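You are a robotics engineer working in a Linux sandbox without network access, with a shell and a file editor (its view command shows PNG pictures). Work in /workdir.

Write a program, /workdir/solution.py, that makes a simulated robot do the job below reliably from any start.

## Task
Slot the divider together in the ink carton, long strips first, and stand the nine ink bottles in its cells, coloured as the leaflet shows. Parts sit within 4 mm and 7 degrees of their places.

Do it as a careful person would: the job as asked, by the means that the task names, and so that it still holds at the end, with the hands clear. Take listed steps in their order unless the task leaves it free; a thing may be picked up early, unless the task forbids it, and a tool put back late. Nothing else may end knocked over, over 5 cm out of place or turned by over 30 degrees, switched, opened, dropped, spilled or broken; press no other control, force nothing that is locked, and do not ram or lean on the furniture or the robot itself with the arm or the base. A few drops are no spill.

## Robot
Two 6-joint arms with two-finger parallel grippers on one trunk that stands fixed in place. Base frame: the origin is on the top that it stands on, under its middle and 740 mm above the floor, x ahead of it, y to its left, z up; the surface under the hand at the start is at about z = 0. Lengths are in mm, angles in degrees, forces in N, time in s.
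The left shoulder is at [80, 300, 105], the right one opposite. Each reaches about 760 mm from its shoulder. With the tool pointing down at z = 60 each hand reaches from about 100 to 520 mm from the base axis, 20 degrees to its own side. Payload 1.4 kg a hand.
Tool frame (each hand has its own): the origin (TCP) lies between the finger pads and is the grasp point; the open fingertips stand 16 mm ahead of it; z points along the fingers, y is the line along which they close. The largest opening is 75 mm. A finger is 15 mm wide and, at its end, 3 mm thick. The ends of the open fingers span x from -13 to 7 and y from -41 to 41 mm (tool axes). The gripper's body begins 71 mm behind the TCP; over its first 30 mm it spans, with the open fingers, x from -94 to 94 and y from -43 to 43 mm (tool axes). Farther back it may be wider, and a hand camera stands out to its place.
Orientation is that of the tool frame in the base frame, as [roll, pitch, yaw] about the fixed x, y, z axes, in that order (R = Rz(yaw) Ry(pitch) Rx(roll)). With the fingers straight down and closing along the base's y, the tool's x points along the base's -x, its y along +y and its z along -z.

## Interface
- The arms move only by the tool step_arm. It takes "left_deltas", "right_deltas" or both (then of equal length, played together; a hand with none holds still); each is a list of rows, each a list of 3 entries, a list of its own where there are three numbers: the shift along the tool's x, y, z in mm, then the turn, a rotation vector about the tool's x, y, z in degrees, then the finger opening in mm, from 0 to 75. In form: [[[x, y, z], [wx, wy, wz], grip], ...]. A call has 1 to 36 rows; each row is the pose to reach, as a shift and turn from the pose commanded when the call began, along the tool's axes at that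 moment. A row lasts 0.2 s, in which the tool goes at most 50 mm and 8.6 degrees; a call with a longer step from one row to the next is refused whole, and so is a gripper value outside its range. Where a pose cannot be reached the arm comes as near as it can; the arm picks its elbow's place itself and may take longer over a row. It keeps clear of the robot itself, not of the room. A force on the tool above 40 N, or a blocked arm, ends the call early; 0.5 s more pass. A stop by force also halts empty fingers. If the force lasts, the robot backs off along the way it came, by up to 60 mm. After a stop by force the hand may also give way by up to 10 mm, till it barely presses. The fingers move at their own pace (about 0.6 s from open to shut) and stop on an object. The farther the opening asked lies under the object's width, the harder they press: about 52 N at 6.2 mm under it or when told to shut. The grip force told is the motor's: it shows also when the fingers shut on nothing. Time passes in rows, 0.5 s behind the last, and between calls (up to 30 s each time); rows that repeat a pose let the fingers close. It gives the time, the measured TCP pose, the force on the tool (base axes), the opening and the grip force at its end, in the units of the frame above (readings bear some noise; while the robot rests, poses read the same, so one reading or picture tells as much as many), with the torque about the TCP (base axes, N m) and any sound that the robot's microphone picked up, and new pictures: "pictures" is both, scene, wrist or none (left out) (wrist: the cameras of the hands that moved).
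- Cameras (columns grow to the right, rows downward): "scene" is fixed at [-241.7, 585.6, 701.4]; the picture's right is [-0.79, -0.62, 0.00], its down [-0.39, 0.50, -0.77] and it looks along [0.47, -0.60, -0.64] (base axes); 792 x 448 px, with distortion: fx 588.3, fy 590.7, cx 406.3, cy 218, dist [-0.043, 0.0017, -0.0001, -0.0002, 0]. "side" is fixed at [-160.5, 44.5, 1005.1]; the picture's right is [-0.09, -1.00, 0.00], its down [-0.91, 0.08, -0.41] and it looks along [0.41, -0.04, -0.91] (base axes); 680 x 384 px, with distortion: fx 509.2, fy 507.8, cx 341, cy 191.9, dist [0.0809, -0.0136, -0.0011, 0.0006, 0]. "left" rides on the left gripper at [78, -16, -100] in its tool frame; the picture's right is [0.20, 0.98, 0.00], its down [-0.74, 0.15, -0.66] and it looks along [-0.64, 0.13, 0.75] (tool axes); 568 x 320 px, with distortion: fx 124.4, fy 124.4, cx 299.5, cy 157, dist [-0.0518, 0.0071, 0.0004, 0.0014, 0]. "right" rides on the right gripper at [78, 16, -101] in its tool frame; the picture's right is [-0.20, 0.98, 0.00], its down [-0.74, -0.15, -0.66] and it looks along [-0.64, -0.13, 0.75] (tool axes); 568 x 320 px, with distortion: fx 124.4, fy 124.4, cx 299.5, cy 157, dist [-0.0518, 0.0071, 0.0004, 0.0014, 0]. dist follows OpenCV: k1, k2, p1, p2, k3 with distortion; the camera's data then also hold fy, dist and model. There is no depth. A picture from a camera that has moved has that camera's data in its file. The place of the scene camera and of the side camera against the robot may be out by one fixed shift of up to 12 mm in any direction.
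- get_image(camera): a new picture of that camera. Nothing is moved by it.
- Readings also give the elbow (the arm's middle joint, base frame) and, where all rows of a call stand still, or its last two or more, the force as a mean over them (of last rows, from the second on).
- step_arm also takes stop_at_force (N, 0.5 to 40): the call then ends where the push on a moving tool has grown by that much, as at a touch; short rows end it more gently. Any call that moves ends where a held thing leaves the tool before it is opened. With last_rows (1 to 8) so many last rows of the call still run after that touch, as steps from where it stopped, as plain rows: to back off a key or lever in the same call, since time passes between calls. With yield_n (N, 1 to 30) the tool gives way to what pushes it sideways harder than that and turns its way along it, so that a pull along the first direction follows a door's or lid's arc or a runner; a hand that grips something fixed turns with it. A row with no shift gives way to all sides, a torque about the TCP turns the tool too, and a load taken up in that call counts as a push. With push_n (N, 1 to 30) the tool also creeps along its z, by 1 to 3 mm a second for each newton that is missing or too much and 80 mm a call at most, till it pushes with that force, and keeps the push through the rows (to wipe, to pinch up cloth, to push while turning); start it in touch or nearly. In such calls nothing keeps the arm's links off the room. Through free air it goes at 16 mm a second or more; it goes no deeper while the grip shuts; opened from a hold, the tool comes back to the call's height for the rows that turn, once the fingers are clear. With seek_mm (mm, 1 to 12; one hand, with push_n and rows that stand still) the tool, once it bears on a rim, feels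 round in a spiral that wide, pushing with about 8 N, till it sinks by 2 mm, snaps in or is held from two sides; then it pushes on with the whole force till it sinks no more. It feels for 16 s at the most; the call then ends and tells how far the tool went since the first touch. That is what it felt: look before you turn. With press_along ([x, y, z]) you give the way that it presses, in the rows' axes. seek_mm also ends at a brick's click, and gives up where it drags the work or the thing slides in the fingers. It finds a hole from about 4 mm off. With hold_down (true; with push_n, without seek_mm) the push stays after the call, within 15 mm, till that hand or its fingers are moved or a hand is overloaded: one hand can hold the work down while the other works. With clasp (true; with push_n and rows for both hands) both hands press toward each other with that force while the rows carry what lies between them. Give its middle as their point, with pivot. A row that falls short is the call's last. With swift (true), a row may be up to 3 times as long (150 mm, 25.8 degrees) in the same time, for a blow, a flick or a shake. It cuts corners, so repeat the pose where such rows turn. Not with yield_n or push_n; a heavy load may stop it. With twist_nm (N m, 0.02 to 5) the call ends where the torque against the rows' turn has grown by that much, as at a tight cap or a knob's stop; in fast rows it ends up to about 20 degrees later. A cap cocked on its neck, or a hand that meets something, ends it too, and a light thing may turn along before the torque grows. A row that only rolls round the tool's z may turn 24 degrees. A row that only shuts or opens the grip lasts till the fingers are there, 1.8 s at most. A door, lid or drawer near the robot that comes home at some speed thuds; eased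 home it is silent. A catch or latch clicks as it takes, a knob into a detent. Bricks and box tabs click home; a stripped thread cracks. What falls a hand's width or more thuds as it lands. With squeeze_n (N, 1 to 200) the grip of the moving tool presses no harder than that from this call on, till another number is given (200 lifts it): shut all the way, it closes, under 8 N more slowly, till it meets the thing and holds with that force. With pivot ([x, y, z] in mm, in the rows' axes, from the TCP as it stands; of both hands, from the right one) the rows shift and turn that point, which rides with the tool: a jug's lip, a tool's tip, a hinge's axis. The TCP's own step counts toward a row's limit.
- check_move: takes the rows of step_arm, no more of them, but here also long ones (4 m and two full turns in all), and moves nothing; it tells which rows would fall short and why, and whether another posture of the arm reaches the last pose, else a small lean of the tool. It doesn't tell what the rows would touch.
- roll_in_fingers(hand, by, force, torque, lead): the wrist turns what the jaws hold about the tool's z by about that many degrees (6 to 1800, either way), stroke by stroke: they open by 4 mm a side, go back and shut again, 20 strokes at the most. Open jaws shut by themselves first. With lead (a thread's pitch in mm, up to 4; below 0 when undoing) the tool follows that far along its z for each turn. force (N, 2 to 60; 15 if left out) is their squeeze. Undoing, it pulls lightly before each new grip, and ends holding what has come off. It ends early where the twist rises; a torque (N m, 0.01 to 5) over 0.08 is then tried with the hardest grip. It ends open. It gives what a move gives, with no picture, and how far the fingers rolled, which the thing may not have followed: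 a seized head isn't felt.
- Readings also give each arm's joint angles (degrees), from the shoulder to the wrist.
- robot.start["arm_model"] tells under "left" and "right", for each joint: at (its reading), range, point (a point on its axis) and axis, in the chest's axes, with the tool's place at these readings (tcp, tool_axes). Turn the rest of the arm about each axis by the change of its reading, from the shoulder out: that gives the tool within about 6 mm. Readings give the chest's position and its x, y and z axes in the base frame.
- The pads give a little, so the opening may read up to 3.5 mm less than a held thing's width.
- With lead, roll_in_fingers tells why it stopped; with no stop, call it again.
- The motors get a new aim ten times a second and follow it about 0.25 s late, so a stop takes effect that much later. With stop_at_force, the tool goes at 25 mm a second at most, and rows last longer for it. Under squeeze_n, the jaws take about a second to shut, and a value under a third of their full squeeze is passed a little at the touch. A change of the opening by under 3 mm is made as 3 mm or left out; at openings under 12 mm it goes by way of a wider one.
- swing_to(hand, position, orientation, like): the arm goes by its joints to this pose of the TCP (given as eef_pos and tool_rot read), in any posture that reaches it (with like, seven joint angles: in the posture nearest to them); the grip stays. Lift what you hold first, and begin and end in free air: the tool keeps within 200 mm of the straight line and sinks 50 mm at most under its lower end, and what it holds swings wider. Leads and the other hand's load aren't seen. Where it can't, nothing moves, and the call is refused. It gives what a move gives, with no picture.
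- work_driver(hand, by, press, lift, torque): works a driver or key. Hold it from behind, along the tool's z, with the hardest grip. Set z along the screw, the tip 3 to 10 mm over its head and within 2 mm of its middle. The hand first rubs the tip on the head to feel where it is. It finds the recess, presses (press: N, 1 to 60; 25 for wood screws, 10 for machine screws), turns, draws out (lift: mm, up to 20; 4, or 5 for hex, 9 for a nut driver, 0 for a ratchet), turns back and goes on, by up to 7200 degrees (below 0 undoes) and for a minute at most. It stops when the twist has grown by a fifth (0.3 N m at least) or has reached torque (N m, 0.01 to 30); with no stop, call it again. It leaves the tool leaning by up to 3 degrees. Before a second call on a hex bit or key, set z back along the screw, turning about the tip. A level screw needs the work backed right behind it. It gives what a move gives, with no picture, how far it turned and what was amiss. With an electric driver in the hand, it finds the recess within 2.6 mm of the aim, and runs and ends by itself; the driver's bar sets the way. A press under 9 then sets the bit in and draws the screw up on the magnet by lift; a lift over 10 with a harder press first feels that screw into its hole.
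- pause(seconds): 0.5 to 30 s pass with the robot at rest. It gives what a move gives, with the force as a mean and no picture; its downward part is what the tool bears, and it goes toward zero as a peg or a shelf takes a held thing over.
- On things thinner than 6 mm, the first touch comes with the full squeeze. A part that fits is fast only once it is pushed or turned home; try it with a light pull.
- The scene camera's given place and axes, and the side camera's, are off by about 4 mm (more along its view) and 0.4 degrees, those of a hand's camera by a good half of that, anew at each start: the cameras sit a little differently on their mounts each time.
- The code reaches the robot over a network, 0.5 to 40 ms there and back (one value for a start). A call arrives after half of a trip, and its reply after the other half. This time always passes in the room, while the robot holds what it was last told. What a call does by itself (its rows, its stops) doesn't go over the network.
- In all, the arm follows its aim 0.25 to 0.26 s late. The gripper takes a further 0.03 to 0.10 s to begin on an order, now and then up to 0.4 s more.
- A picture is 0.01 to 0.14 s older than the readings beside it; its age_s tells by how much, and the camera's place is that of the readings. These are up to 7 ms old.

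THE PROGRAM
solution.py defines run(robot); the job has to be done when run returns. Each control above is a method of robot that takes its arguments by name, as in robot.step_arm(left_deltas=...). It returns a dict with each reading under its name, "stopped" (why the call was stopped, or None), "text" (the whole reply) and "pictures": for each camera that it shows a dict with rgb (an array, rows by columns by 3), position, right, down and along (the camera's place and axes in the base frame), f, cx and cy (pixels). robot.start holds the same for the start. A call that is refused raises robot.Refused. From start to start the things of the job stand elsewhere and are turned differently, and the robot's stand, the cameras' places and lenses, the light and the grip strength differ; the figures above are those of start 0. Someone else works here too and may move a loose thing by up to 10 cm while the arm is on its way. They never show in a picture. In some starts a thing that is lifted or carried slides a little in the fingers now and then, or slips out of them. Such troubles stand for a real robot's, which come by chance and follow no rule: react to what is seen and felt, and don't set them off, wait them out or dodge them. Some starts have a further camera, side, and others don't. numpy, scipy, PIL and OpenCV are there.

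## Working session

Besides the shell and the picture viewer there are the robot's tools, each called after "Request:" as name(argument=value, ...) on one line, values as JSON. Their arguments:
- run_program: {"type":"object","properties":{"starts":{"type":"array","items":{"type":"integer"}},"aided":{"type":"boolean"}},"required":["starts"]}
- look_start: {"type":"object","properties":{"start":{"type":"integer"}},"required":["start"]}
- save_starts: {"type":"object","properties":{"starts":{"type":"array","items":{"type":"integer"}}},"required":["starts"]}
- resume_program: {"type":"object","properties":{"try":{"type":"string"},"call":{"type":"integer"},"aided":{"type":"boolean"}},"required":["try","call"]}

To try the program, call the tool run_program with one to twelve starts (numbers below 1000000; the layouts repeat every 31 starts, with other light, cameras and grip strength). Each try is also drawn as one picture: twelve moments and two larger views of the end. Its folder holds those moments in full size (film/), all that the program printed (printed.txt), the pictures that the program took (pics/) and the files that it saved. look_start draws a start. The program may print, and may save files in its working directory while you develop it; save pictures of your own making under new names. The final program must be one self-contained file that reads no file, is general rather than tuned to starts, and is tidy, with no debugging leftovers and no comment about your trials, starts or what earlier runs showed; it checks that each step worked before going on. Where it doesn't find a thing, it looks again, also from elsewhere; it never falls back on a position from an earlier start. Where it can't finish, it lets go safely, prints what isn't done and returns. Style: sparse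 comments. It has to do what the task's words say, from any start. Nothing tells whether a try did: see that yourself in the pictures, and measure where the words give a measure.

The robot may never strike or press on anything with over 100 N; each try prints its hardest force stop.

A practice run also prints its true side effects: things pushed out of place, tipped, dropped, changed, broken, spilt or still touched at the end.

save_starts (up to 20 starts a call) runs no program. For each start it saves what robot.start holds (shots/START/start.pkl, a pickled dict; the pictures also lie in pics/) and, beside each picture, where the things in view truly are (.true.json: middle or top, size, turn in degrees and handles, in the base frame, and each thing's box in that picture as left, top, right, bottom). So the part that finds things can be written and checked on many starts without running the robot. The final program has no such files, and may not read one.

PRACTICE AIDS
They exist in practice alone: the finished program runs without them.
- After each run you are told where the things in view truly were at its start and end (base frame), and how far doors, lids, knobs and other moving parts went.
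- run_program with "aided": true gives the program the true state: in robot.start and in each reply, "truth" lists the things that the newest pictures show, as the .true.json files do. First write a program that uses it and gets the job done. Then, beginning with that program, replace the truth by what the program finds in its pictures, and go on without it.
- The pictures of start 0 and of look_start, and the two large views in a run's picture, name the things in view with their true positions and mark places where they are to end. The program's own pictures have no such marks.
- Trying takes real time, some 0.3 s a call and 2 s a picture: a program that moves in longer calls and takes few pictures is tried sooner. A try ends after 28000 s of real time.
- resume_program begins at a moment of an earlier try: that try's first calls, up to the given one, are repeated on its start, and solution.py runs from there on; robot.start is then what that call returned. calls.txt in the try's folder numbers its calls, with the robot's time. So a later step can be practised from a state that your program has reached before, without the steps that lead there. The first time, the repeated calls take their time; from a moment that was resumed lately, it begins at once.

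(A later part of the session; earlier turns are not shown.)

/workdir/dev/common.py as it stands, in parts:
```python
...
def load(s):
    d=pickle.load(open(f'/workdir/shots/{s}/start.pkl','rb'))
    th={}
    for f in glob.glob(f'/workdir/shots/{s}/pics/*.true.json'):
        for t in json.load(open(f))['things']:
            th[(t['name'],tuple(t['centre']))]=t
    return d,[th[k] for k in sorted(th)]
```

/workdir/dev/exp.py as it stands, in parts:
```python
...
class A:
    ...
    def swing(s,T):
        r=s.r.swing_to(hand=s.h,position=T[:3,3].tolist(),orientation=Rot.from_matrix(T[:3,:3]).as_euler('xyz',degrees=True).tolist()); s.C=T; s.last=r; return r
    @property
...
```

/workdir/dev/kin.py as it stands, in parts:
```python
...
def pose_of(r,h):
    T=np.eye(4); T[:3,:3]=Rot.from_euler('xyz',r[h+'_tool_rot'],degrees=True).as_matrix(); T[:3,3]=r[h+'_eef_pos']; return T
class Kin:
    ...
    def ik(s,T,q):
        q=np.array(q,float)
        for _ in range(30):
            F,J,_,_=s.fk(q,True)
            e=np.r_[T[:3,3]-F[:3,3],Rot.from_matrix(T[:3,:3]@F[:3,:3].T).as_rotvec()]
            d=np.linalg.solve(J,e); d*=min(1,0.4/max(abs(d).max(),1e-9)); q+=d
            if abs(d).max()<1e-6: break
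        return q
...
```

View /tmp/m.png

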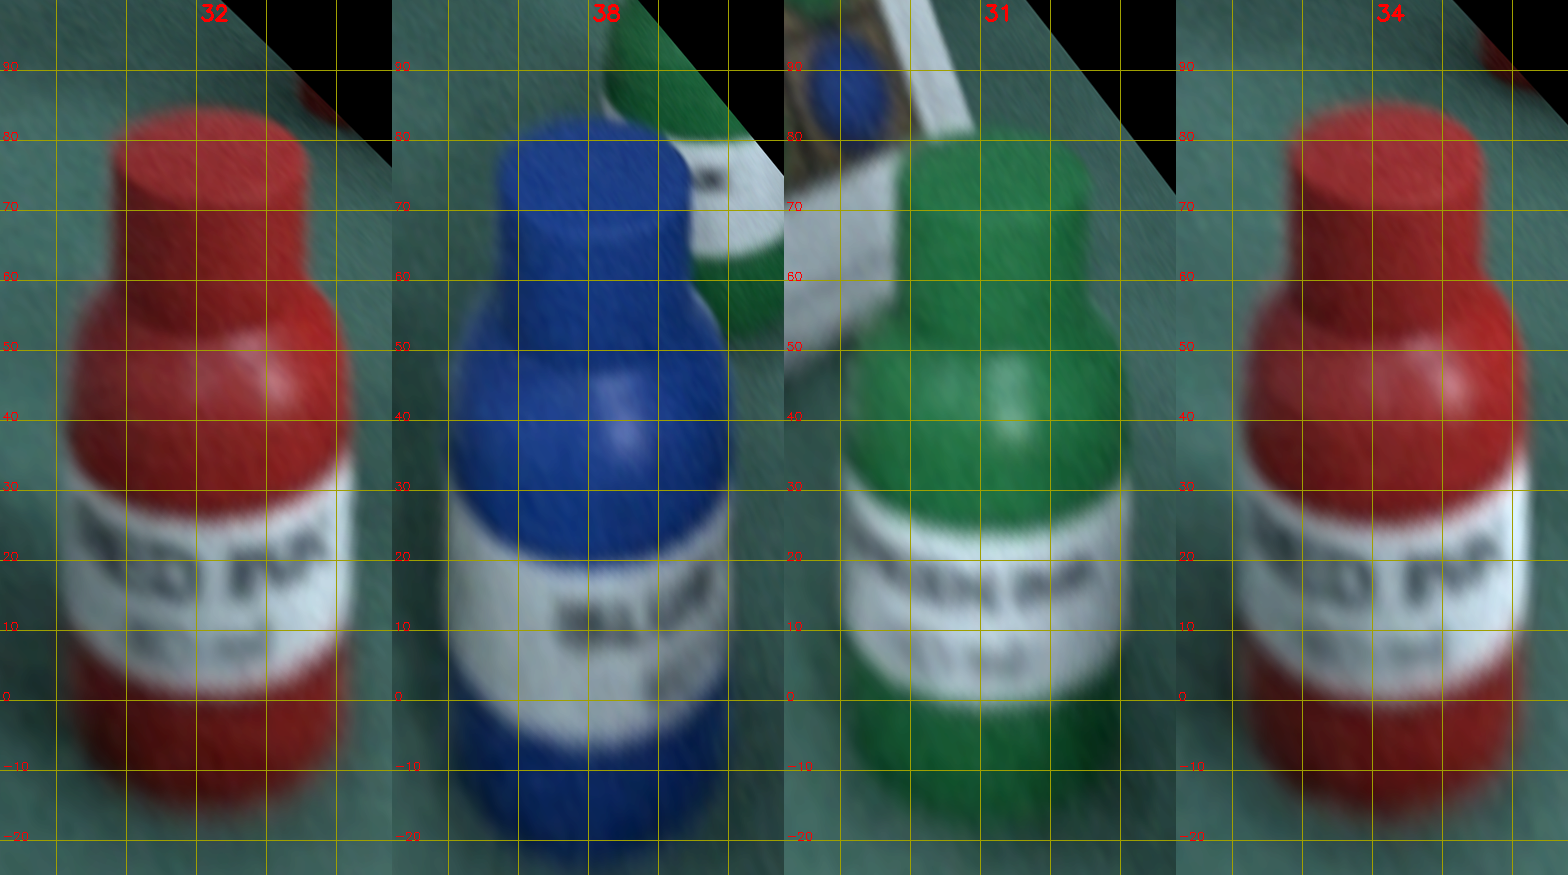

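```bash
mkdir -p /workdir/dev/src; cd /workdir/dev/src; cat > 01_geom.py <<'E'
"""Builds the divider in the ink carton and stands the nine bottles in it as the leaflet shows.

The fixed cameras give rough places. Every grasp and every insertion is then steered by fitting
models of the parts to the hand camera's picture. Units are mm and radians.
"""
import itertools
from collections import Counter, namedtuple

import cv2
import numpy as np
from scipy.ndimage import maximum_filter
from scipy.spatial import ConvexHull
from scipy.spatial.transform import Rotation

DEG = np.pi / 180
EX, EY, EZ = np.eye(3)

CARTON = np.array([163.0, 145.0, 50.0])
CARD = 4.0
CELL_PITCH = np.array([53.0, 47.0])
STRIP_LENGTH = {"long": 153.0, "short": 135.0}
STRIP_HEIGHT = 42.0
STAND = np.array([100.0, 170.0, 22.0])
STAND_SLOTS = [("long", -66.0), ("long", -22.0), ("short", 22.0), ("short", 66.0)]
SLOT_FLOOR = 12.0
BOTTLE_RADIUS, BOTTLE_HEIGHT, CAP_RADIUS = 20.0, 79.0, 14.0
LABEL = (17.5, 40.5)
SHEET = np.array([420.0, 297.0])
SHEET_LEAN = 27 * DEG
INKS = ("red", "green", "blue", "yellow")


class Failed(Exception):
    """A step did not work."""


# ---------------------------------------------------------------- geometry

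def rotation(vector):
    return cv2.Rodrigues(np.asarray(vector, float))[0]


def rotvec(matrix):
    return Rotation.from_matrix(matrix).as_rotvec()


def pose(shift=(0, 0, 0), turn=(0, 0, 0)):
    out = np.eye(4)
    out[:3, :3], out[:3, 3] = rotation(turn), shift
    return out


def on_table(x, y, yaw=0.0):
    return pose((x, y, 0), (0, 0, yaw))


def nudged(frame, twist):
    return frame @ pose(twist[:3], twist[3:])


def between(frame, other):
    """The shift and turn, in the first frame's axes, that lead to the other frame."""
    step = inverse(frame) @ other
    return np.r_[step[:3, 3], rotvec(step[:3, :3])]


def inverse(frame):
    out = np.eye(4)
    out[:3, :3] = frame[:3, :3].T
    out[:3, 3] = -frame[:3, :3].T @ frame[:3, 3]
    return out


def apply(frame, points):
    return np.asarray(points) @ frame[:3, :3].T + frame[:3, 3]


def unit(vectors):
    return vectors / np.maximum(np.linalg.norm(vectors, axis=-1, keepdims=True), 1e-9)


def yaw_of(frame):
    return np.arctan2(frame[1, 0], frame[0, 0])


def wrapped(angle, period=2 * np.pi):
    return (angle + period / 2) % period - period / 2


def grid(*axes):
    return np.stack(np.meshgrid(*axes, indexing="ij"), -1).reshape(-1, len(axes))


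# A convex solid is a set of planes (n, d) with n.p + d <= 0 inside.
Solid = namedtuple("Solid", "planes hue")


def hull(points, hue="pale"):
    planes = ConvexHull(np.asarray(points, float)).equations
    return Solid(planes[np.unique(planes.round(5), axis=0, return_index=True)[1]], hue)


def box(low, high, hue="card"):
    normals = np.vstack([np.eye(3), -np.eye(3)])
    return Solid(np.c_[normals, np.r_[-np.asarray(high, float), low]], hue)


def placed(solids, frame, grow=0.0):
    back = inverse(frame)
    return [Solid(s.planes @ back - [0, 0, 0, grow], s.hue) for s in solids]


def cast(eye, rays, solids):
    """First hit of each ray: its length in rays, the solid (-1 for none) and that solid's face."""
    shape, rays = rays.shape[:-1], rays.reshape(-1, 3)
    length, which, face = np.full(len(rays), np.inf), np.full(len(rays), -1), np.full(len(rays), -1)
    for i, solid in enumerate(solids):
        slope = rays @ solid.planes[:, :3].T
        slope[slope == 0] = 1e-12
        cross = -(solid.planes[:, :3] @ eye + solid.planes[:, 3]) / slope
        entries = np.where(slope < 0, cross, -np.inf)
        enter = entries.max(1)
        hit = (enter < np.where(slope > 0, cross, np.inf).min(1)) & (enter > 0) & (enter < length)
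        length[hit], which[hit], face[hit] = enter[hit], i, entries.argmax(1)[hit]
    return length.reshape(shape), which.reshape(shape), face.reshape(shape)

E
cat > 02_models.py <<'E'

# ---------------------------------------------------------------- models of the things

OUTLINE, CREASE, FLUTES = range(3)
Edges = namedtuple("Edges", "points tangents spans kinds owners")


class Model:
    """Solids, and the lines on them that show in a picture."""

    def __init__(self):
        self.solids, self.lines = [], []

    def add_box(self, low, high, hue="card", axes=(), frame=np.eye(4), trim=3.0):
        low, high = np.array(low, float), np.array(high, float)
        self.solids += placed([box(low, high, hue)], frame)
        for axis in axes:
            for corner in itertools.product(*[(low[k],) if k == axis else (low[k], high[k]) for k in range(3)]):
                end = np.array(corner)
                end[axis] = high[axis]
                self.add_line(apply(frame, corner), apply(frame, end), OUTLINE, trim)

    def add_line(self, start, end, kind, trim):
        length = np.linalg.norm(end - start)
        trim = min(trim, length / 2)
        count = int((length - 2 * trim) / 4.5) + 1
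        for along in np.linspace(trim, length - trim, count):
            tangent = (end - start) / length
            self.lines.append((start + along * tangent, tangent, trim, kind, len(self.solids) - 1))

    def add_strip(self, size, frame):
        half = np.array([STRIP_LENGTH[size], CARD, STRIP_HEIGHT]) / 2
        self.add_box(-half, half, "card" if size == "long" else "pale", (0, 2), frame, trim=6.0)
        self.add_line(apply(frame, half * [-1, 0, 1]), apply(frame, half * [1, 0, 1]), FLUTES, 8.0)

    def edges(self, eye):
        return Edges(*map(np.array, zip(*self.lines)))


def carton_model(strips=()):
    """The carton with the given (size, frame) strips in it; x is its long way."""
    model = Model()
    x, y, z = CARTON * [0.5, 0.5, 1]
    for side in (-1, 1):
        near, far = sorted([side * (y - CARD), side * y])
        model.add_box((-x, near, 0), (x, far, z), axes=(0,), trim=5.0)
        near, far = sorted([side * (x - CARD), side * x])
        model.add_box((near, -y, 0), (far, y, z), axes=(1,), trim=5.0)
        line = side * CELL_PITCH[1] / 2
        model.add_box((6 - x, line - 1.5, CARD - 1), (x - 6, line + 1.5, CARD + 0.1), "line", (0,), trim=5.0)
    model.add_box((1 - x, 1 - y, 0), (x - 1, y - 1, CARD))
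    for size, frame in strips:
        model.add_strip(size, frame)
    return model


def slot_frame(slot):
    return pose((0, STAND_SLOTS[slot][1], SLOT_FLOOR + STRIP_HEIGHT / 2))


def stand_model(slots):
    model = Model()
    model.add_box(STAND * [-0.5, -0.5, 0], STAND * [0.5, 0.5, 1], axes=(0, 1))
    for slot in slots:
        model.add_strip(STAND_SLOTS[slot][0], slot_frame(slot))
    return model


def strip_model(size):
    model = Model()
    model.add_strip(size, np.eye(4))
    return model


def ring(radius, z, count=16):
    angles = np.arange(count) * 2 * np.pi / count
    return np.c_[radius * np.cos(angles), radius * np.sin(angles), np.full(count, z)]


class BottleModel:
    """An ink bottle; its origin is the middle of its foot."""

    SHOULDER = [(20.0, 44.0), (19.3, 49.5), (17.3, 55.0), (14.0, 60.0)]

    def __init__(self, ink):
        r = BOTTLE_RADIUS
        self.solids = [hull(np.vstack([ring(*step) for step in steps]), hue) for steps, hue in [
            ([(r, 0), (r, LABEL[0])], ink),
            ([(r, LABEL[0]), (r, LABEL[1])], "pale"),
            ([(r, LABEL[1])] + self.SHOULDER, ink),
            ([(CAP_RADIUS, 60), (CAP_RADIUS, BOTTLE_HEIGHT)], ink)]]

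    def edges(self, eye):
        lines = []
        facing = np.arctan2(eye[1], eye[0])
        for radius, z, owner, reach in [(BOTTLE_RADIUS, 0, 0, 75), (BOTTLE_RADIUS, LABEL[0], 0, 66),
                                        (BOTTLE_RADIUS, LABEL[1], 2, 75), (CAP_RADIUS, BOTTLE_HEIGHT, 3, 180)]:
            for a in facing + np.linspace(-reach, reach, 15) * DEG:
                out = np.array([np.cos(a), np.sin(a), 0])
                lines.append((radius * out + z * EZ, np.cross(EZ, out), 1.5, OUTLINE, owner))
        profile = [(BOTTLE_RADIUS, z, 0.0, 0) for z in (3, 7, 11, 15)]
        profile += [(CAP_RADIUS, z, 0.0, 3) for z in (65, 69, 73, 77)]
        profile += [(BOTTLE_RADIUS, 42.5, 0.0, 2), (19.8, 46.5, 0.12, 2), (19.3, 49.5, 0.24, 2), (18.5, 52, 0.36, 2)]
        for radius, z, slope, owner in profile:
            cosine = (radius - slope * (eye[2] - z)) / max(np.hypot(eye[0], eye[1]), 1.0)
            if abs(cosine) < 0.9:
                for a in facing + np.array([-1, 1]) * np.arccos(cosine):
                    out = np.array([np.cos(a), np.sin(a), 0])
                    lines.append((radius * out + z * EZ, unit(EZ - slope * out), 1.5, OUTLINE, owner))
        return Edges(*map(np.array, zip(*lines)))


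def hand_solids(opening):
    """Fingers and gripper body in the tool frame."""
    finger = np.array([(x, y, z) for x, z, thick in [(7, 16, 3), (-5, 16, 3), (7, -55, 24), (7, -70, 24),
                                                      (-90, -55, 24), (-90, -70, 24)] for y in (0, thick)], float)
    fingers = [hull((finger + [0, opening / 2, 0]) * [1, side, 1]) for side in (-1, 1)]
    return fingers + [box((-95, -43, -90), (8, 43, -64), "pale")]

E
cat > 03_vision.py <<'E'

# ---------------------------------------------------------------- vision

# Hues as log(R/G) and log(B/G).
HUES = {"table": (-0.38, -0.10), "card": (0.14, -0.26), "pale": (-0.03, 0.0), "line": (-0.5, 0.6),
        "red": (1.2, 0.0), "green": (-0.95, -0.47), "blue": (-0.62, 0.68), "yellow": (0.14, -1.4)}
Fit = namedtuple("Fit", "frame information support count")


class View:
    """One picture with its lens, its given place and how well each pixel matches each hue."""

    def __init__(self, picture):
        self.rgb = np.asarray(picture["rgb"], np.float32)
        self.focal = np.array([picture["f"], picture.get("fy", picture["f"])])
        self.centre = np.array([picture["cx"], picture["cy"]])
        self.dist = np.asarray(picture.get("dist", np.zeros(5)), float)
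        self.frame = np.eye(4)
        axes = np.array([picture["right"], picture["down"], picture["along"]]).T
        self.frame[:3, :3], self.frame[:3, 3] = Rotation.from_matrix(axes).as_matrix(), picture["position"]
        self.in_front = []
        self._maps = {}
        logs = np.log(cv2.GaussianBlur(self.rgb, (0, 0), 0.8) + 4)
        chroma = logs[..., [0, 2]] - logs[..., [1]]
        table = np.linalg.norm(chroma - HUES["table"], axis=-1) < 0.17
        self.cast, self.level = np.zeros(2), np.median(logs)
        if table.mean() > 0.03:
            self.cast, self.level = np.median(chroma[table], 0) - HUES["table"], np.median(logs[table])
        self.chroma, self.light = (chroma - self.cast).astype(np.float32), logs.mean(-1)

    def colour(self, hue):
        a, b = HUES[hue] + self.cast
        return unit(np.exp([a, 0, b]))

    def match(self, hue):
        if hue not in self._maps:
            self._maps[hue] = np.clip(self._match(hue), 0, 1).astype(np.float32)
        return self._maps[hue]

    def _match(self, hue):
        a, b = self.chroma[..., 0], self.chroma[..., 1]
        if hue == "line":
            return (b - a + 0.3) / 0.4
        if hue == "paper":
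            return self.match("pale") * np.clip((self.light - self.level) / 0.35, 0, 1)
        if hue == "print":
            return 1 - self.match("paper") - self.match("table")
        if hue == "ink":
            return np.max([self.match(ink) for ink in INKS], 0)
        aim = np.array(HUES[hue])
        if hue in INKS:
            base = np.array(HUES["table" if hue == "green" else "card" if hue == "yellow" else "pale"])
            way = aim - base
            along = ((a - base[0]) * way[0] + (b - base[1]) * way[1]) / (way @ way)
            across = abs((a - base[0]) * way[1] - (b - base[1]) * way[0]) / (way @ way)
            return np.clip((along - 0.25) / 0.3, 0, 1) * np.clip(2 - across / np.maximum(0.28 * along, 0.01), 0, 1)
        if hue == "card":
            a, b = a - np.clip(a - aim[0], 0, 0.15), b - np.clip(b - aim[1], -0.25, 0)
        return 1.7 - np.hypot(a - aim[0], b - aim[1]) / 0.13

    def project(self, points):
        """Pixels of points given in the camera's frame; far off for those that it cannot see."""
        depth = points[..., 2]
        x, y = points[..., 0] / np.maximum(depth, 1e-3), points[..., 1] / np.maximum(depth, 1e-3)
        k1, k2, p1, p2, k3 = self.dist
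        limit = 1.5 * np.sum((np.array(self.rgb.shape[1::-1]) * 0.6 / self.focal) ** 2)
        r = np.minimum(x * x + y * y, limit)
        gain = 1 + r * (k1 + r * (k2 + r * k3))
        pixels = np.stack([x * gain + 2 * p1 * x * y + p2 * (r + 2 * x * x),
                           y * gain + p1 * (r + 2 * y * y) + 2 * p2 * x * y], -1) * self.focal + self.centre
        return np.where((r < limit)[..., None], pixels, -1e4)

    def inside(self, pixels, margin=0):
        height, width = self.rgb.shape[:2]
        return ((pixels >= margin) & (pixels <= np.array([width, height]) - 1 - margin)).all(-1)

    def read(self, image, pixels):
        flat = pixels.reshape(-1, 2).astype(np.float32)
        padded = np.zeros((-(-len(flat) // 1024) * 1024 + 1024, 2), np.float32)
        padded[:len(flat)] = flat
        out = cv2.remap(image, padded.reshape(-1, 1024, 2), None, cv2.INTER_LINEAR)
        return out.reshape((-1,) + image.shape[2:])[:len(flat)].reshape(pixels.shape[:-1] + image.shape[2:])

    def visible(self, points):
        """Whether points in the camera's frame are in the picture and clear of known things in front."""
        return self.inside(self.project(points), 1) & (cast(np.zeros(3), points, self.in_front)[0] > 1)


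def swatches(model, eye, fineness=18):
    """Points on and just round a model as the eye sees it, grouped by the hue that they should show."""
    anchors = model.edges(eye).points
    middle = (anchors.min(0) + anchors.max(0)) / 2
    radius = np.linalg.norm(anchors - middle, axis=1).max() * 1.15 + 10
    forward = unit(middle - eye)
    across = unit(np.cross(forward, [0.6, 0.8, 0.0] if abs(forward[2]) > 0.9 else EZ))
    steps = grid(*[np.linspace(-radius, radius, 2 * fineness)] * 2)
    rays = middle - eye + steps[:, :1] * across + steps[:, 1:] * np.cross(forward, across)
    length, which, _ = cast(eye, rays, model.solids)
    halo = cast(eye, rays, placed(model.solids, np.eye(4), 10.0))[0]
    rim = (which < 0) & np.isfinite(halo)
    groups = {"table": eye + rays[rim] * halo[rim, None]}
    hues = np.array([s.hue for s in model.solids] + [""])[which]
    for hue in sorted(set(hues) - {"", "line"}):
        groups[hue] = eye + rays[hues == hue] * length[hues == hue, None]
    stripes = anchors[np.array([s.hue == "line" for s in model.solids])[model.edges(eye).owners]]
    stripes = stripes[cast(eye, stripes - eye, model.solids)[0] > 0.995]
    if len(stripes) > 20:
        groups["line"] = stripes[::2]
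    return groups


def scores(view, groups, frame, shifts):
    """Mean match of the groups for each shift along the table; hidden points count as unsure."""
    to_camera = inverse(view.frame)
    moves = (np.c_[shifts, np.zeros(len(shifts))] @ to_camera[:3, :3].T).astype(np.float32)
    total, weight = np.zeros(len(shifts)), 0.0
    for hue, points in groups.items():
        points = apply(to_camera @ frame, points).astype(np.float32)
        share = 0.4 if hue in ("line", "pale") else 1.0
        clear = cast(np.zeros(3), points, view.in_front)[0] > 1
        pixels = view.project(points[clear] + moves[:, None])
        match = np.where(view.inside(pixels), view.read(view.match(hue), pixels), 0.4)
        total += share * (match.sum(1) + 0.4 * np.sum(~clear)) / max(len(points), 1)
        weight += share
    return total / weight


def search(view, sample, frame, reach, swing, step=6.0):
    """Best place for a thing on the table near a guess; sample(eye) gives its swatches."""
    x, y, yaw, best = frame[0, 3], frame[1, 3], yaw_of(frame), 0.0
    turn = 10 * DEG
    for _ in range(3):
        count = np.ceil(np.broadcast_to(reach, 2) / step)
        shifts = grid(*[np.arange(-n, n + 1) * step for n in count])
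        options = []
        for angle in yaw + np.arange(-round(swing / turn), round(swing / turn) + 1) * turn:
            trial = on_table(x, y, angle)
            score = scores(view, sample(apply(inverse(trial), view.frame[:3, 3])), trial, shifts)
            options.append((score.max(), angle, *(shifts[score.argmax()] + [x, y])))
        best, yaw, x, y = max(options)
        reach, step, swing, turn = step * 1.2, step / 2.5, min(swing, turn * 0.8), turn / 2.5
    return on_table(x, y, yaw), best


def blobs(view, hue, z, size, least, most):
    """Places over the table, at height z, where a hue fills a patch of the given size."""
    xs, ys = np.arange(-120, 740, 5.0), np.arange(-860, 620, 5.0)
    points = np.c_[grid(xs, ys), np.full(len(xs) * len(ys), z)]
    plan = view.read(view.match(hue), view.project(apply(inverse(view.frame), points))).reshape(len(xs), len(ys))
    plan = cv2.GaussianBlur(plan, (0, 0), size / 15)
    peaks = np.flatnonzero((plan == maximum_filter(plan, int(size / 5) + 3)) & (plan > least))
    return points[peaks[np.argsort(-plan.flat[peaks])[:most]], :2]


def sort_edges(view, model, frame):
    """The model's edge points that show, each with its kind and its normal in the picture.

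    An outline parts its owner's hue from another one, and its normal points away from the owner.
    """
    eye = inverse(frame)[:3, 3]
    points, tangents, spans, kinds, owners = model.edges(eye)
    seen = apply(frame, points)
    pixels = view.project(seen)
    sideways = unit(np.cross(points - eye, tangents))
    along = view.project(apply(frame, points + tangents)) - pixels
    normals = unit(along)[:, ::-1] * [-1, 1]
    scale = np.sum((view.project(apply(frame, points + sideways)) - pixels) * normals, -1)
    scale = np.where(abs(scale) < 1e-3, 1e-3, scale)
    probes = points[:, None] + (sideways / scale[:, None])[:, None] * np.array([-2.2, -0.5, 0.5, 2.2])[:, None]
    _, which, face = cast(eye, probes - eye, model.solids)
    names = np.array([s.hue for s in model.solids] + [""])
    hues, own = names[owners], names[which] == names[owners][:, None]
    ids = which * 100 + face
    solid = (own[:, 0] == own[:, 1]) | (hues == "line"), (own[:, 2] == own[:, 3]) | (hues == "line")
    outline = (own[:, 1] != own[:, 2]) & solid[0] & solid[1]
    crease = own[:, 1] & own[:, 2] & (ids[:, 0] == ids[:, 1]) & (ids[:, 2] == ids[:, 3]) & (ids[:, 1] != ids[:, 2])
    keep = np.where(kinds == FLUTES, np.linalg.norm(along, axis=1) > 0.45, outline | crease)
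    keep &= (cast(eye, points - eye, model.solids)[0] > 0.992) & view.visible(seen) & view.inside(pixels, 3)
    kinds = np.where((kinds == OUTLINE) & ~outline, CREASE, kinds)
    normals = np.where(own[:, 2:3], -normals, normals)
    strides = unit(along) * np.clip(np.linalg.norm(along, axis=1) * spans, 1.0, 8.0)[:, None]
    return [a[keep] for a in (points, pixels, normals, strides, kinds, hues, abs(scale))]


def find_edges(view, pixels, normals, strides, kinds, hues, scales, reach):
    """How far along its normal each edge truly lies, in pixels, and the weight of that finding."""
    steps = np.arange(-reach - 5, reach + 5.01, 0.5)
    places = (pixels[:, None, None] + steps[:, None, None] * normals[:, None, None]
              + np.linspace(-1, 1, 9)[:, None] * strides[:, None, None])
    patch = view.read(view.rgb, places)
    response = np.zeros((len(pixels), len(steps)))

    def smoothed(values, sigma):
        kernel = np.exp(-0.5 * ((steps[:, None] - steps) / sigma) ** 2)
        return np.einsum("ts,ns...->nt...", kernel / kernel.sum(1, keepdims=True), values)

    slope = np.gradient(smoothed(patch.mean(2), 0.6), 0.5, axis=1) / np.exp(view.level)
    for hue in set(hues):
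        rows = (hues == hue) & (kinds == OUTLINE)
        if not rows.any():
            continue
        match = view.read(view.match(hue), places[rows]).mean(2)
        drop = np.clip(-np.gradient(smoothed(match, 1.0), 0.5, axis=1) * 3.5, 0, 1)
        plain = view.colour("card" if hue in ("line", "pale") else hue)
        change = np.linalg.norm(slope[rows] - (slope[rows] @ plain)[..., None] * plain, axis=-1) / 0.12
        response[rows] = drop if reach > 3 else change * np.clip(smoothed(drop, 1.5) * 5, 0, 1)
    if reach <= 3:
        response[kinds == CREASE] = abs(slope[kinds == CREASE].mean(-1)) / 0.12
    for row in np.flatnonzero(kinds == FLUTES):
        light = patch[row].mean(-1)
        ramp = np.linspace(-1, 1, 9)
        ripple = (light - light.mean(1, keepdims=True) - np.outer(light @ ramp / (ramp @ ramp), ramp)).std(1)
        energy = smoothed(ripple[None], max(scales[row] * 1.3, 1.0))[0] / np.exp(view.level)
        response[row] = (energy - np.percentile(energy, 25)) / 0.08
    window = np.exp(-0.5 * (steps / (1.5 * reach)) ** 2) * (abs(steps) <= reach)
    peak, rows = (response * window).argmax(1).clip(1, len(steps) - 2), np.arange(len(pixels))
    left, top, right = (response[rows, peak + k] for k in (-1, 0, 1))
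    offsets = steps[peak] + 0.25 * np.clip((left - right) / np.minimum(left + right - 2 * top, -1e-6), -2, 2)
    found = (top > 0.22) & (abs(steps[peak]) < reach)
    return offsets, np.clip(top, 0, 1) ** 2 * found * np.where(kinds == OUTLINE, 1.0, 0.6)


def fit(view, model, guess, spread, start=None, reaches=(7, 5, 3, 2, 1.5, 1.5)):
    """Refines a thing's frame, as the camera has it, by the edges in the picture.

    spread is the covariance of the guess, in the thing's axes.
    """
    prior, frame = np.linalg.inv(spread), guess if start is None else start
    information, support, count = np.zeros((6, 6)), 0.0, 0
    probe = np.diag([0.1] * 3 + [0.001] * 3)
    for reach in reaches:
        points, pixels, normals, strides, kinds, hues, scales = sort_edges(view, model, frame)
        if len(points) < 8:
            return Fit(frame, np.zeros((6, 6)), 0.0, 0)
        offsets, weights = find_edges(view, pixels, normals, strides, kinds, hues, scales, reach)
        slopes = np.stack([np.sum((view.project(apply(nudged(frame, d), points)) - pixels) * normals, -1) / d.sum()
                           for d in probe], -1)
        step, away = np.zeros(6), between(guess, frame)
        for tolerance in np.array([3, 2, 1.5, 1, 1, 1]) * max(reach / 5, 0.4):
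            trust = weights / (1 + ((offsets - slopes @ step) / tolerance) ** 2) ** 2 / max(reach / 3, 0.5) ** 2
            information = slopes.T @ (slopes * trust[:, None])
            step = np.linalg.solve(information + prior, slopes.T @ (trust * offsets) - prior @ away)
        frame = nudged(frame, step)
        good = (weights > 0) & (abs(offsets - slopes @ step) < 0.8)
        support, count = good[kinds != CREASE].mean() if (kinds != CREASE).any() else 0.0, int(good.sum())
    return Fit(frame, information, support, count)

E
cd ..; cat > lib.py <<'E'
import glob,sys
SRC='\n'.join(open(f).read().rstrip('\n')+'\n' for f in sorted(glob.glob('/workdir/dev/src/[0-9]*.py')))
open('/tmp/built.py','w').write(SRC)
exec(compile(SRC,'/tmp/built.py','exec'),globals())
np.set_printoptions(suppress=True,linewidth=200,precision=2)
def overlay(view,items,crop=(170,0,430,220),s=3,title=''):
    x0,y0,x1,y1=crop
    im=view.rgb[y0:y1,x0:x1,::-1]; im=np.clip(im*min(3,220/np.percentile(im,99.5)),0,255).astype(np.uint8)
    im=cv2.resize(im,None,fx=s,fy=s,interpolation=cv2.INTER_CUBIC)
    for model,frame in items:
        points,pixels,normals,strides,kinds,hues,scales=sort_edges(view,model,frame)
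        if not len(points): continue
        o,w=find_edges(view,pixels,normals,strides,kinds,hues,scales,1.5)
        for u,k,oo,ww in zip(pixels,kinds,o,w):
            c=(0,0,255) if ww==0 else (255,0,255) if abs(oo)>0.8 else [(0,255,255),(255,255,0),(0,255,0)][k]
            cv2.circle(im,(int(((u[0]-x0+.5)*s-.5)*16),int(((u[1]-y0+.5)*s-.5)*16)),16,c,-1,cv2.LINE_AA,4)
    cv2.putText(im,title,(3,14),0,0.5,(255,255,255),1)
    return im
def sheet(ims,n,path='/tmp/m.png'):
    ims=list(ims); H=max(i.shape[0] for i in ims);W=max(i.shape[1] for i in ims)
    ims=[np.pad(i,((0,H-i.shape[0]),(0,W-i.shape[1]),(0,0))) for i in ims]
    while len(ims)%n: ims.append(ims[0]*0)
    cv2.imwrite(path,np.vstack([np.hstack(ims[i:i+n]) for i in range(0,len(ims),n)]))
def pose_of(r,h):
    T=np.eye(4); T[:3,:3]=Rotation.from_euler('xyz',r[h+'_tool_rot'],degrees=True).as_matrix(); T[:3,3]=r[h+'_eef_pos']; return T
def show6(v): return np.r_[v[:3],np.degrees(v[3:])]
E
cat > z.py <<'E'
from lib import *
from kin import Kin
import pickle,time
log=pickle.load(open('../runs/006_start0/log.pkl','rb'))
K=Kin(log[0][2],'left'); W=on_table(249,81,-94*DEG); M=carton_model(); ims=[]
for tag,C,r in log[1:]:
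    if tag not in('rnd','hyst','stand'): continue
    t=time.time()
    v=View(r['pictures']['left']); T=pose_of(r,'left'); X=inverse(T)@v.frame
    v.in_front=placed(hand_solids(r['left_grip_width']),inverse(X),3.0)
    if tag=='stand': W=on_table(268,288,-73*DEG); M=stand_model(range(4))
    G,sc=search(v,lambda e:swatches(M,e),W,24,10*DEG); t1=time.time()
    f=fit(v,M,inverse(v.frame)@G,np.diag([15,15,8,.06,.06,.1])**2)
    Tt=W@inverse(f.frame)@inverse(X)
    q=K.ik(T,K.q(r,'left')); qc=K.ik(C,q); qt=K.ik(Tt,q)
    print(tag,'%.2f %.2f %d %.1f %.1f'%(sc,f.support,f.count,t1-t,time.time()-t1),Tt[:3,3]-T[:3,3],np.degrees(rotvec(Tt[:3,:3]@T[:3,:3].T)),np.sign(qc-q).astype(int),show6(np.sqrt(np.diag(np.linalg.inv(f.information+1e-6*np.eye(6))))))
    ims.append(overlay(v,[(M,f.frame)]))
sheet([ims[0],ims[9],ims[-7],ims[-3]],2)
E
python3 z.py | awk 'NR%2==0 || NR>30'
```

```text
rnd 0.85 0.58 308 0.3 0.1 [-5.86  1.46  0.71] [-0.05 -1.35  0.07] [-1 -1  1 -1  1 -1] [0.19 0.13 0.25 0.12 0.52 0.13]
rnd 0.84 0.45 246 0.1 0.1 [-2.43  1.77 -1.13] [ 0.68 -0.88  0.66] [ 1  1 -1  1 -1 -1] [0.14 0.13 0.18 0.16 0.32 0.08]
rnd 0.82 0.51 264 0.1 0.1 [-1.37 -3.37 -3.89] [3.89 0.65 1.19] [-1  1 -1 -1  1  1] [0.27 0.23 0.42 0.18 0.43 0.14]
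rnd 0.81 0.46 248 0.2 0.1 [-0.33 -0.62 -1.7 ] [1.44 1.26 0.75] [ 1  1 -1  1  1  1] [0.33 0.18 0.38 0.17 0.74 0.19]
rnd 0.83 0.54 292 0.1 0.1 [-5.19  4.79 -1.81] [-1.54 -1.84 -0.12] [ 1 -1  1  1  1  1] [0.19 0.2  0.31 0.15 0.33 0.13]
rnd 0.84 0.59 286 0.1 0.1 [-1.19 -0.86 -2.31] [0.71 0.91 0.24] [-1  1 -1 -1 -1 -1] [0.2  0.09 0.3  0.26 0.37 0.08]
rnd 0.84 0.60 256 0.1 0.1 [1.63 0.97 2.18] [1.25 3.01 0.35] [-1 -1  1 -1  1  1] [0.32 0.23 0.72 0.44 0.65 0.13]
rnd 0.83 0.61 271 0.1 0.2 [ 2.95  1.18 -0.75] [1.25 3.21 0.12] [-1 -1  1 -1 -1  1] [0.32 0.13 0.55 0.4  0.45 0.1 ]
rnd 0.85 0.56 258 0.1 0.1 [-3.95 -0.38  1.05] [ 0.77 -2.04  0.01] [-1  1 -1  1 -1  1] [0.27 0.13 0.42 0.23 0.47 0.08]
rnd 0.86 0.52 282 0.3 0.2 [-4.27  0.07  1.14] [ 1.06 -1.12  0.16] [-1 -1  1  1  1  1] [0.17 0.13 0.22 0.12 0.49 0.15]
rnd 0.76 0.48 195 0.1 0.1 [-9.03 -0.15 -7.73] [ 2.28 -4.14  0.67] [-1  1 -1  1 -1  1] [0.7  0.57 1.18 0.35 0.72 0.23]
rnd 0.80 0.36 168 0.1 0.1 [-9.37  2.09 -1.05] [ 0.75 -2.96  0.67] [ 1 -1  1 -1  1  1] [0.32 0.35 0.62 0.3  0.51 0.17]
rnd 0.83 0.62 299 0.1 0.1 [-1.21 -0.76 -0.95] [1.97 2.06 0.48] [ 1 -1  1 -1  1 -1] [0.19 0.13 0.35 0.3  0.33 0.09]
rnd 0.87 0.61 271 0.3 0.2 [-3.99 -0.11  0.34] [ 0.13 -2.07  0.35] [-1  1 -1  1 -1 -1] [0.16 0.1  0.26 0.17 0.42 0.08]
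rnd 0.84 0.57 243 0.1 0.1 [-3.77  0.87  1.61] [ 1.03 -1.68  0.16] [-1 -1  1 -1 -1 -1] [0.24 0.12 0.35 0.21 0.52 0.1 ]
hyst 0.83 0.56 271 0.1 0.1 [-3.35 -7.47 -0.04] [ 5.57 -0.85  0.27] [-1  1  1 -1 -1 -1] [0.16 0.11 0.22 0.15 0.58 0.11]
hyst 0.81 0.55 254 0.2 0.1 [-1.84 -6.59 -0.87] [ 5.48 -0.82  0.52] [-1 -1 -1  1  1  1] [0.15 0.1  0.2  0.15 0.57 0.1 ]
hyst 0.83 0.45 246 0.1 0.1 [-1.56  0.33 -1.26] [1.19 0.93 0.39] [-1  1  1 -1 -1 -1] [0.2  0.11 0.25 0.15 0.55 0.11]
hyst 0.81 0.56 256 0.1 0.1 [-1.98 -5.76 -0.72] [ 5.14 -0.76  0.46] [-1 -1 -1  1  1  1] [0.14 0.1  0.2  0.15 0.59 0.1 ]
stand 0.86 0.59 251 0.2 0.2 [ 1.36  1.01 -0.23] [-0.16  0.21  0.87] [-1 -1  1  1 -1 -1] [0.27 0.2  0.37 0.27 0.53 0.12]
stand 0.83 0.54 250 0.1 0.2 [-3.61 -0.24  3.03] [ 0.05 -1.8   0.53] [-1  1 -1 -1 -1 -1] [0.25 0.15 0.28 0.2  0.41 0.08]
stand 0.73 0.62 237 0.1 0.2 [-1.44  0.26  2.72] [-0.9  -0.98  0.26] [-1  1 -1 -1 -1 -1] [0.23 0.21 0.27 0.25 0.35 0.09]
stand 0.81 0.54 208 0.2 0.2 [-0.22  0.81  0.59] [ 0.67 -0.15  0.75] [ 1 -1  1 -1 -1  1] [0.25 0.19 0.34 0.26 0.53 0.13]
stand 0.80 0.56 151 0.1 0.3 [0.02 2.65 1.19] [-0.91 -0.05  0.65] [ 1 -1  1  1 -1  1] [0.34 0.24 0.46 0.25 0.69 0.29]
stand 0.76 0.46 126 0.3 0.3 [0.94 2.09 1.26] [-0.62 -0.21  0.51] [ 1 -1  1  1 -1  1] [0.63 0.39 0.58 0.33 0.85 0.49]
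stand 0.83 0.64 238 0.3 0.2 [-4.6   0.53  0.84] [-0.41 -1.31  1.42] [ 1  1 -1 -1 -1 -1] [0.2  0.15 0.27 0.27 0.32 0.13]
stand 0.83 0.58 222 0.1 0.2 [-2.22 -0.26  0.44] [-0.13 -0.8   0.39] [-1  1 -1 -1 -1  1] [0.23 0.2  0.33 0.33 0.39 0.12]
stand 0.84 0.52 250 0.1 0.2 [-0.94 -1.72  2.97] [ 1.26 -0.78 -0.2 ] [-1 -1  1 -1 -1  1] [0.25 0.2  0.3  0.26 0.34 0.1 ]
```

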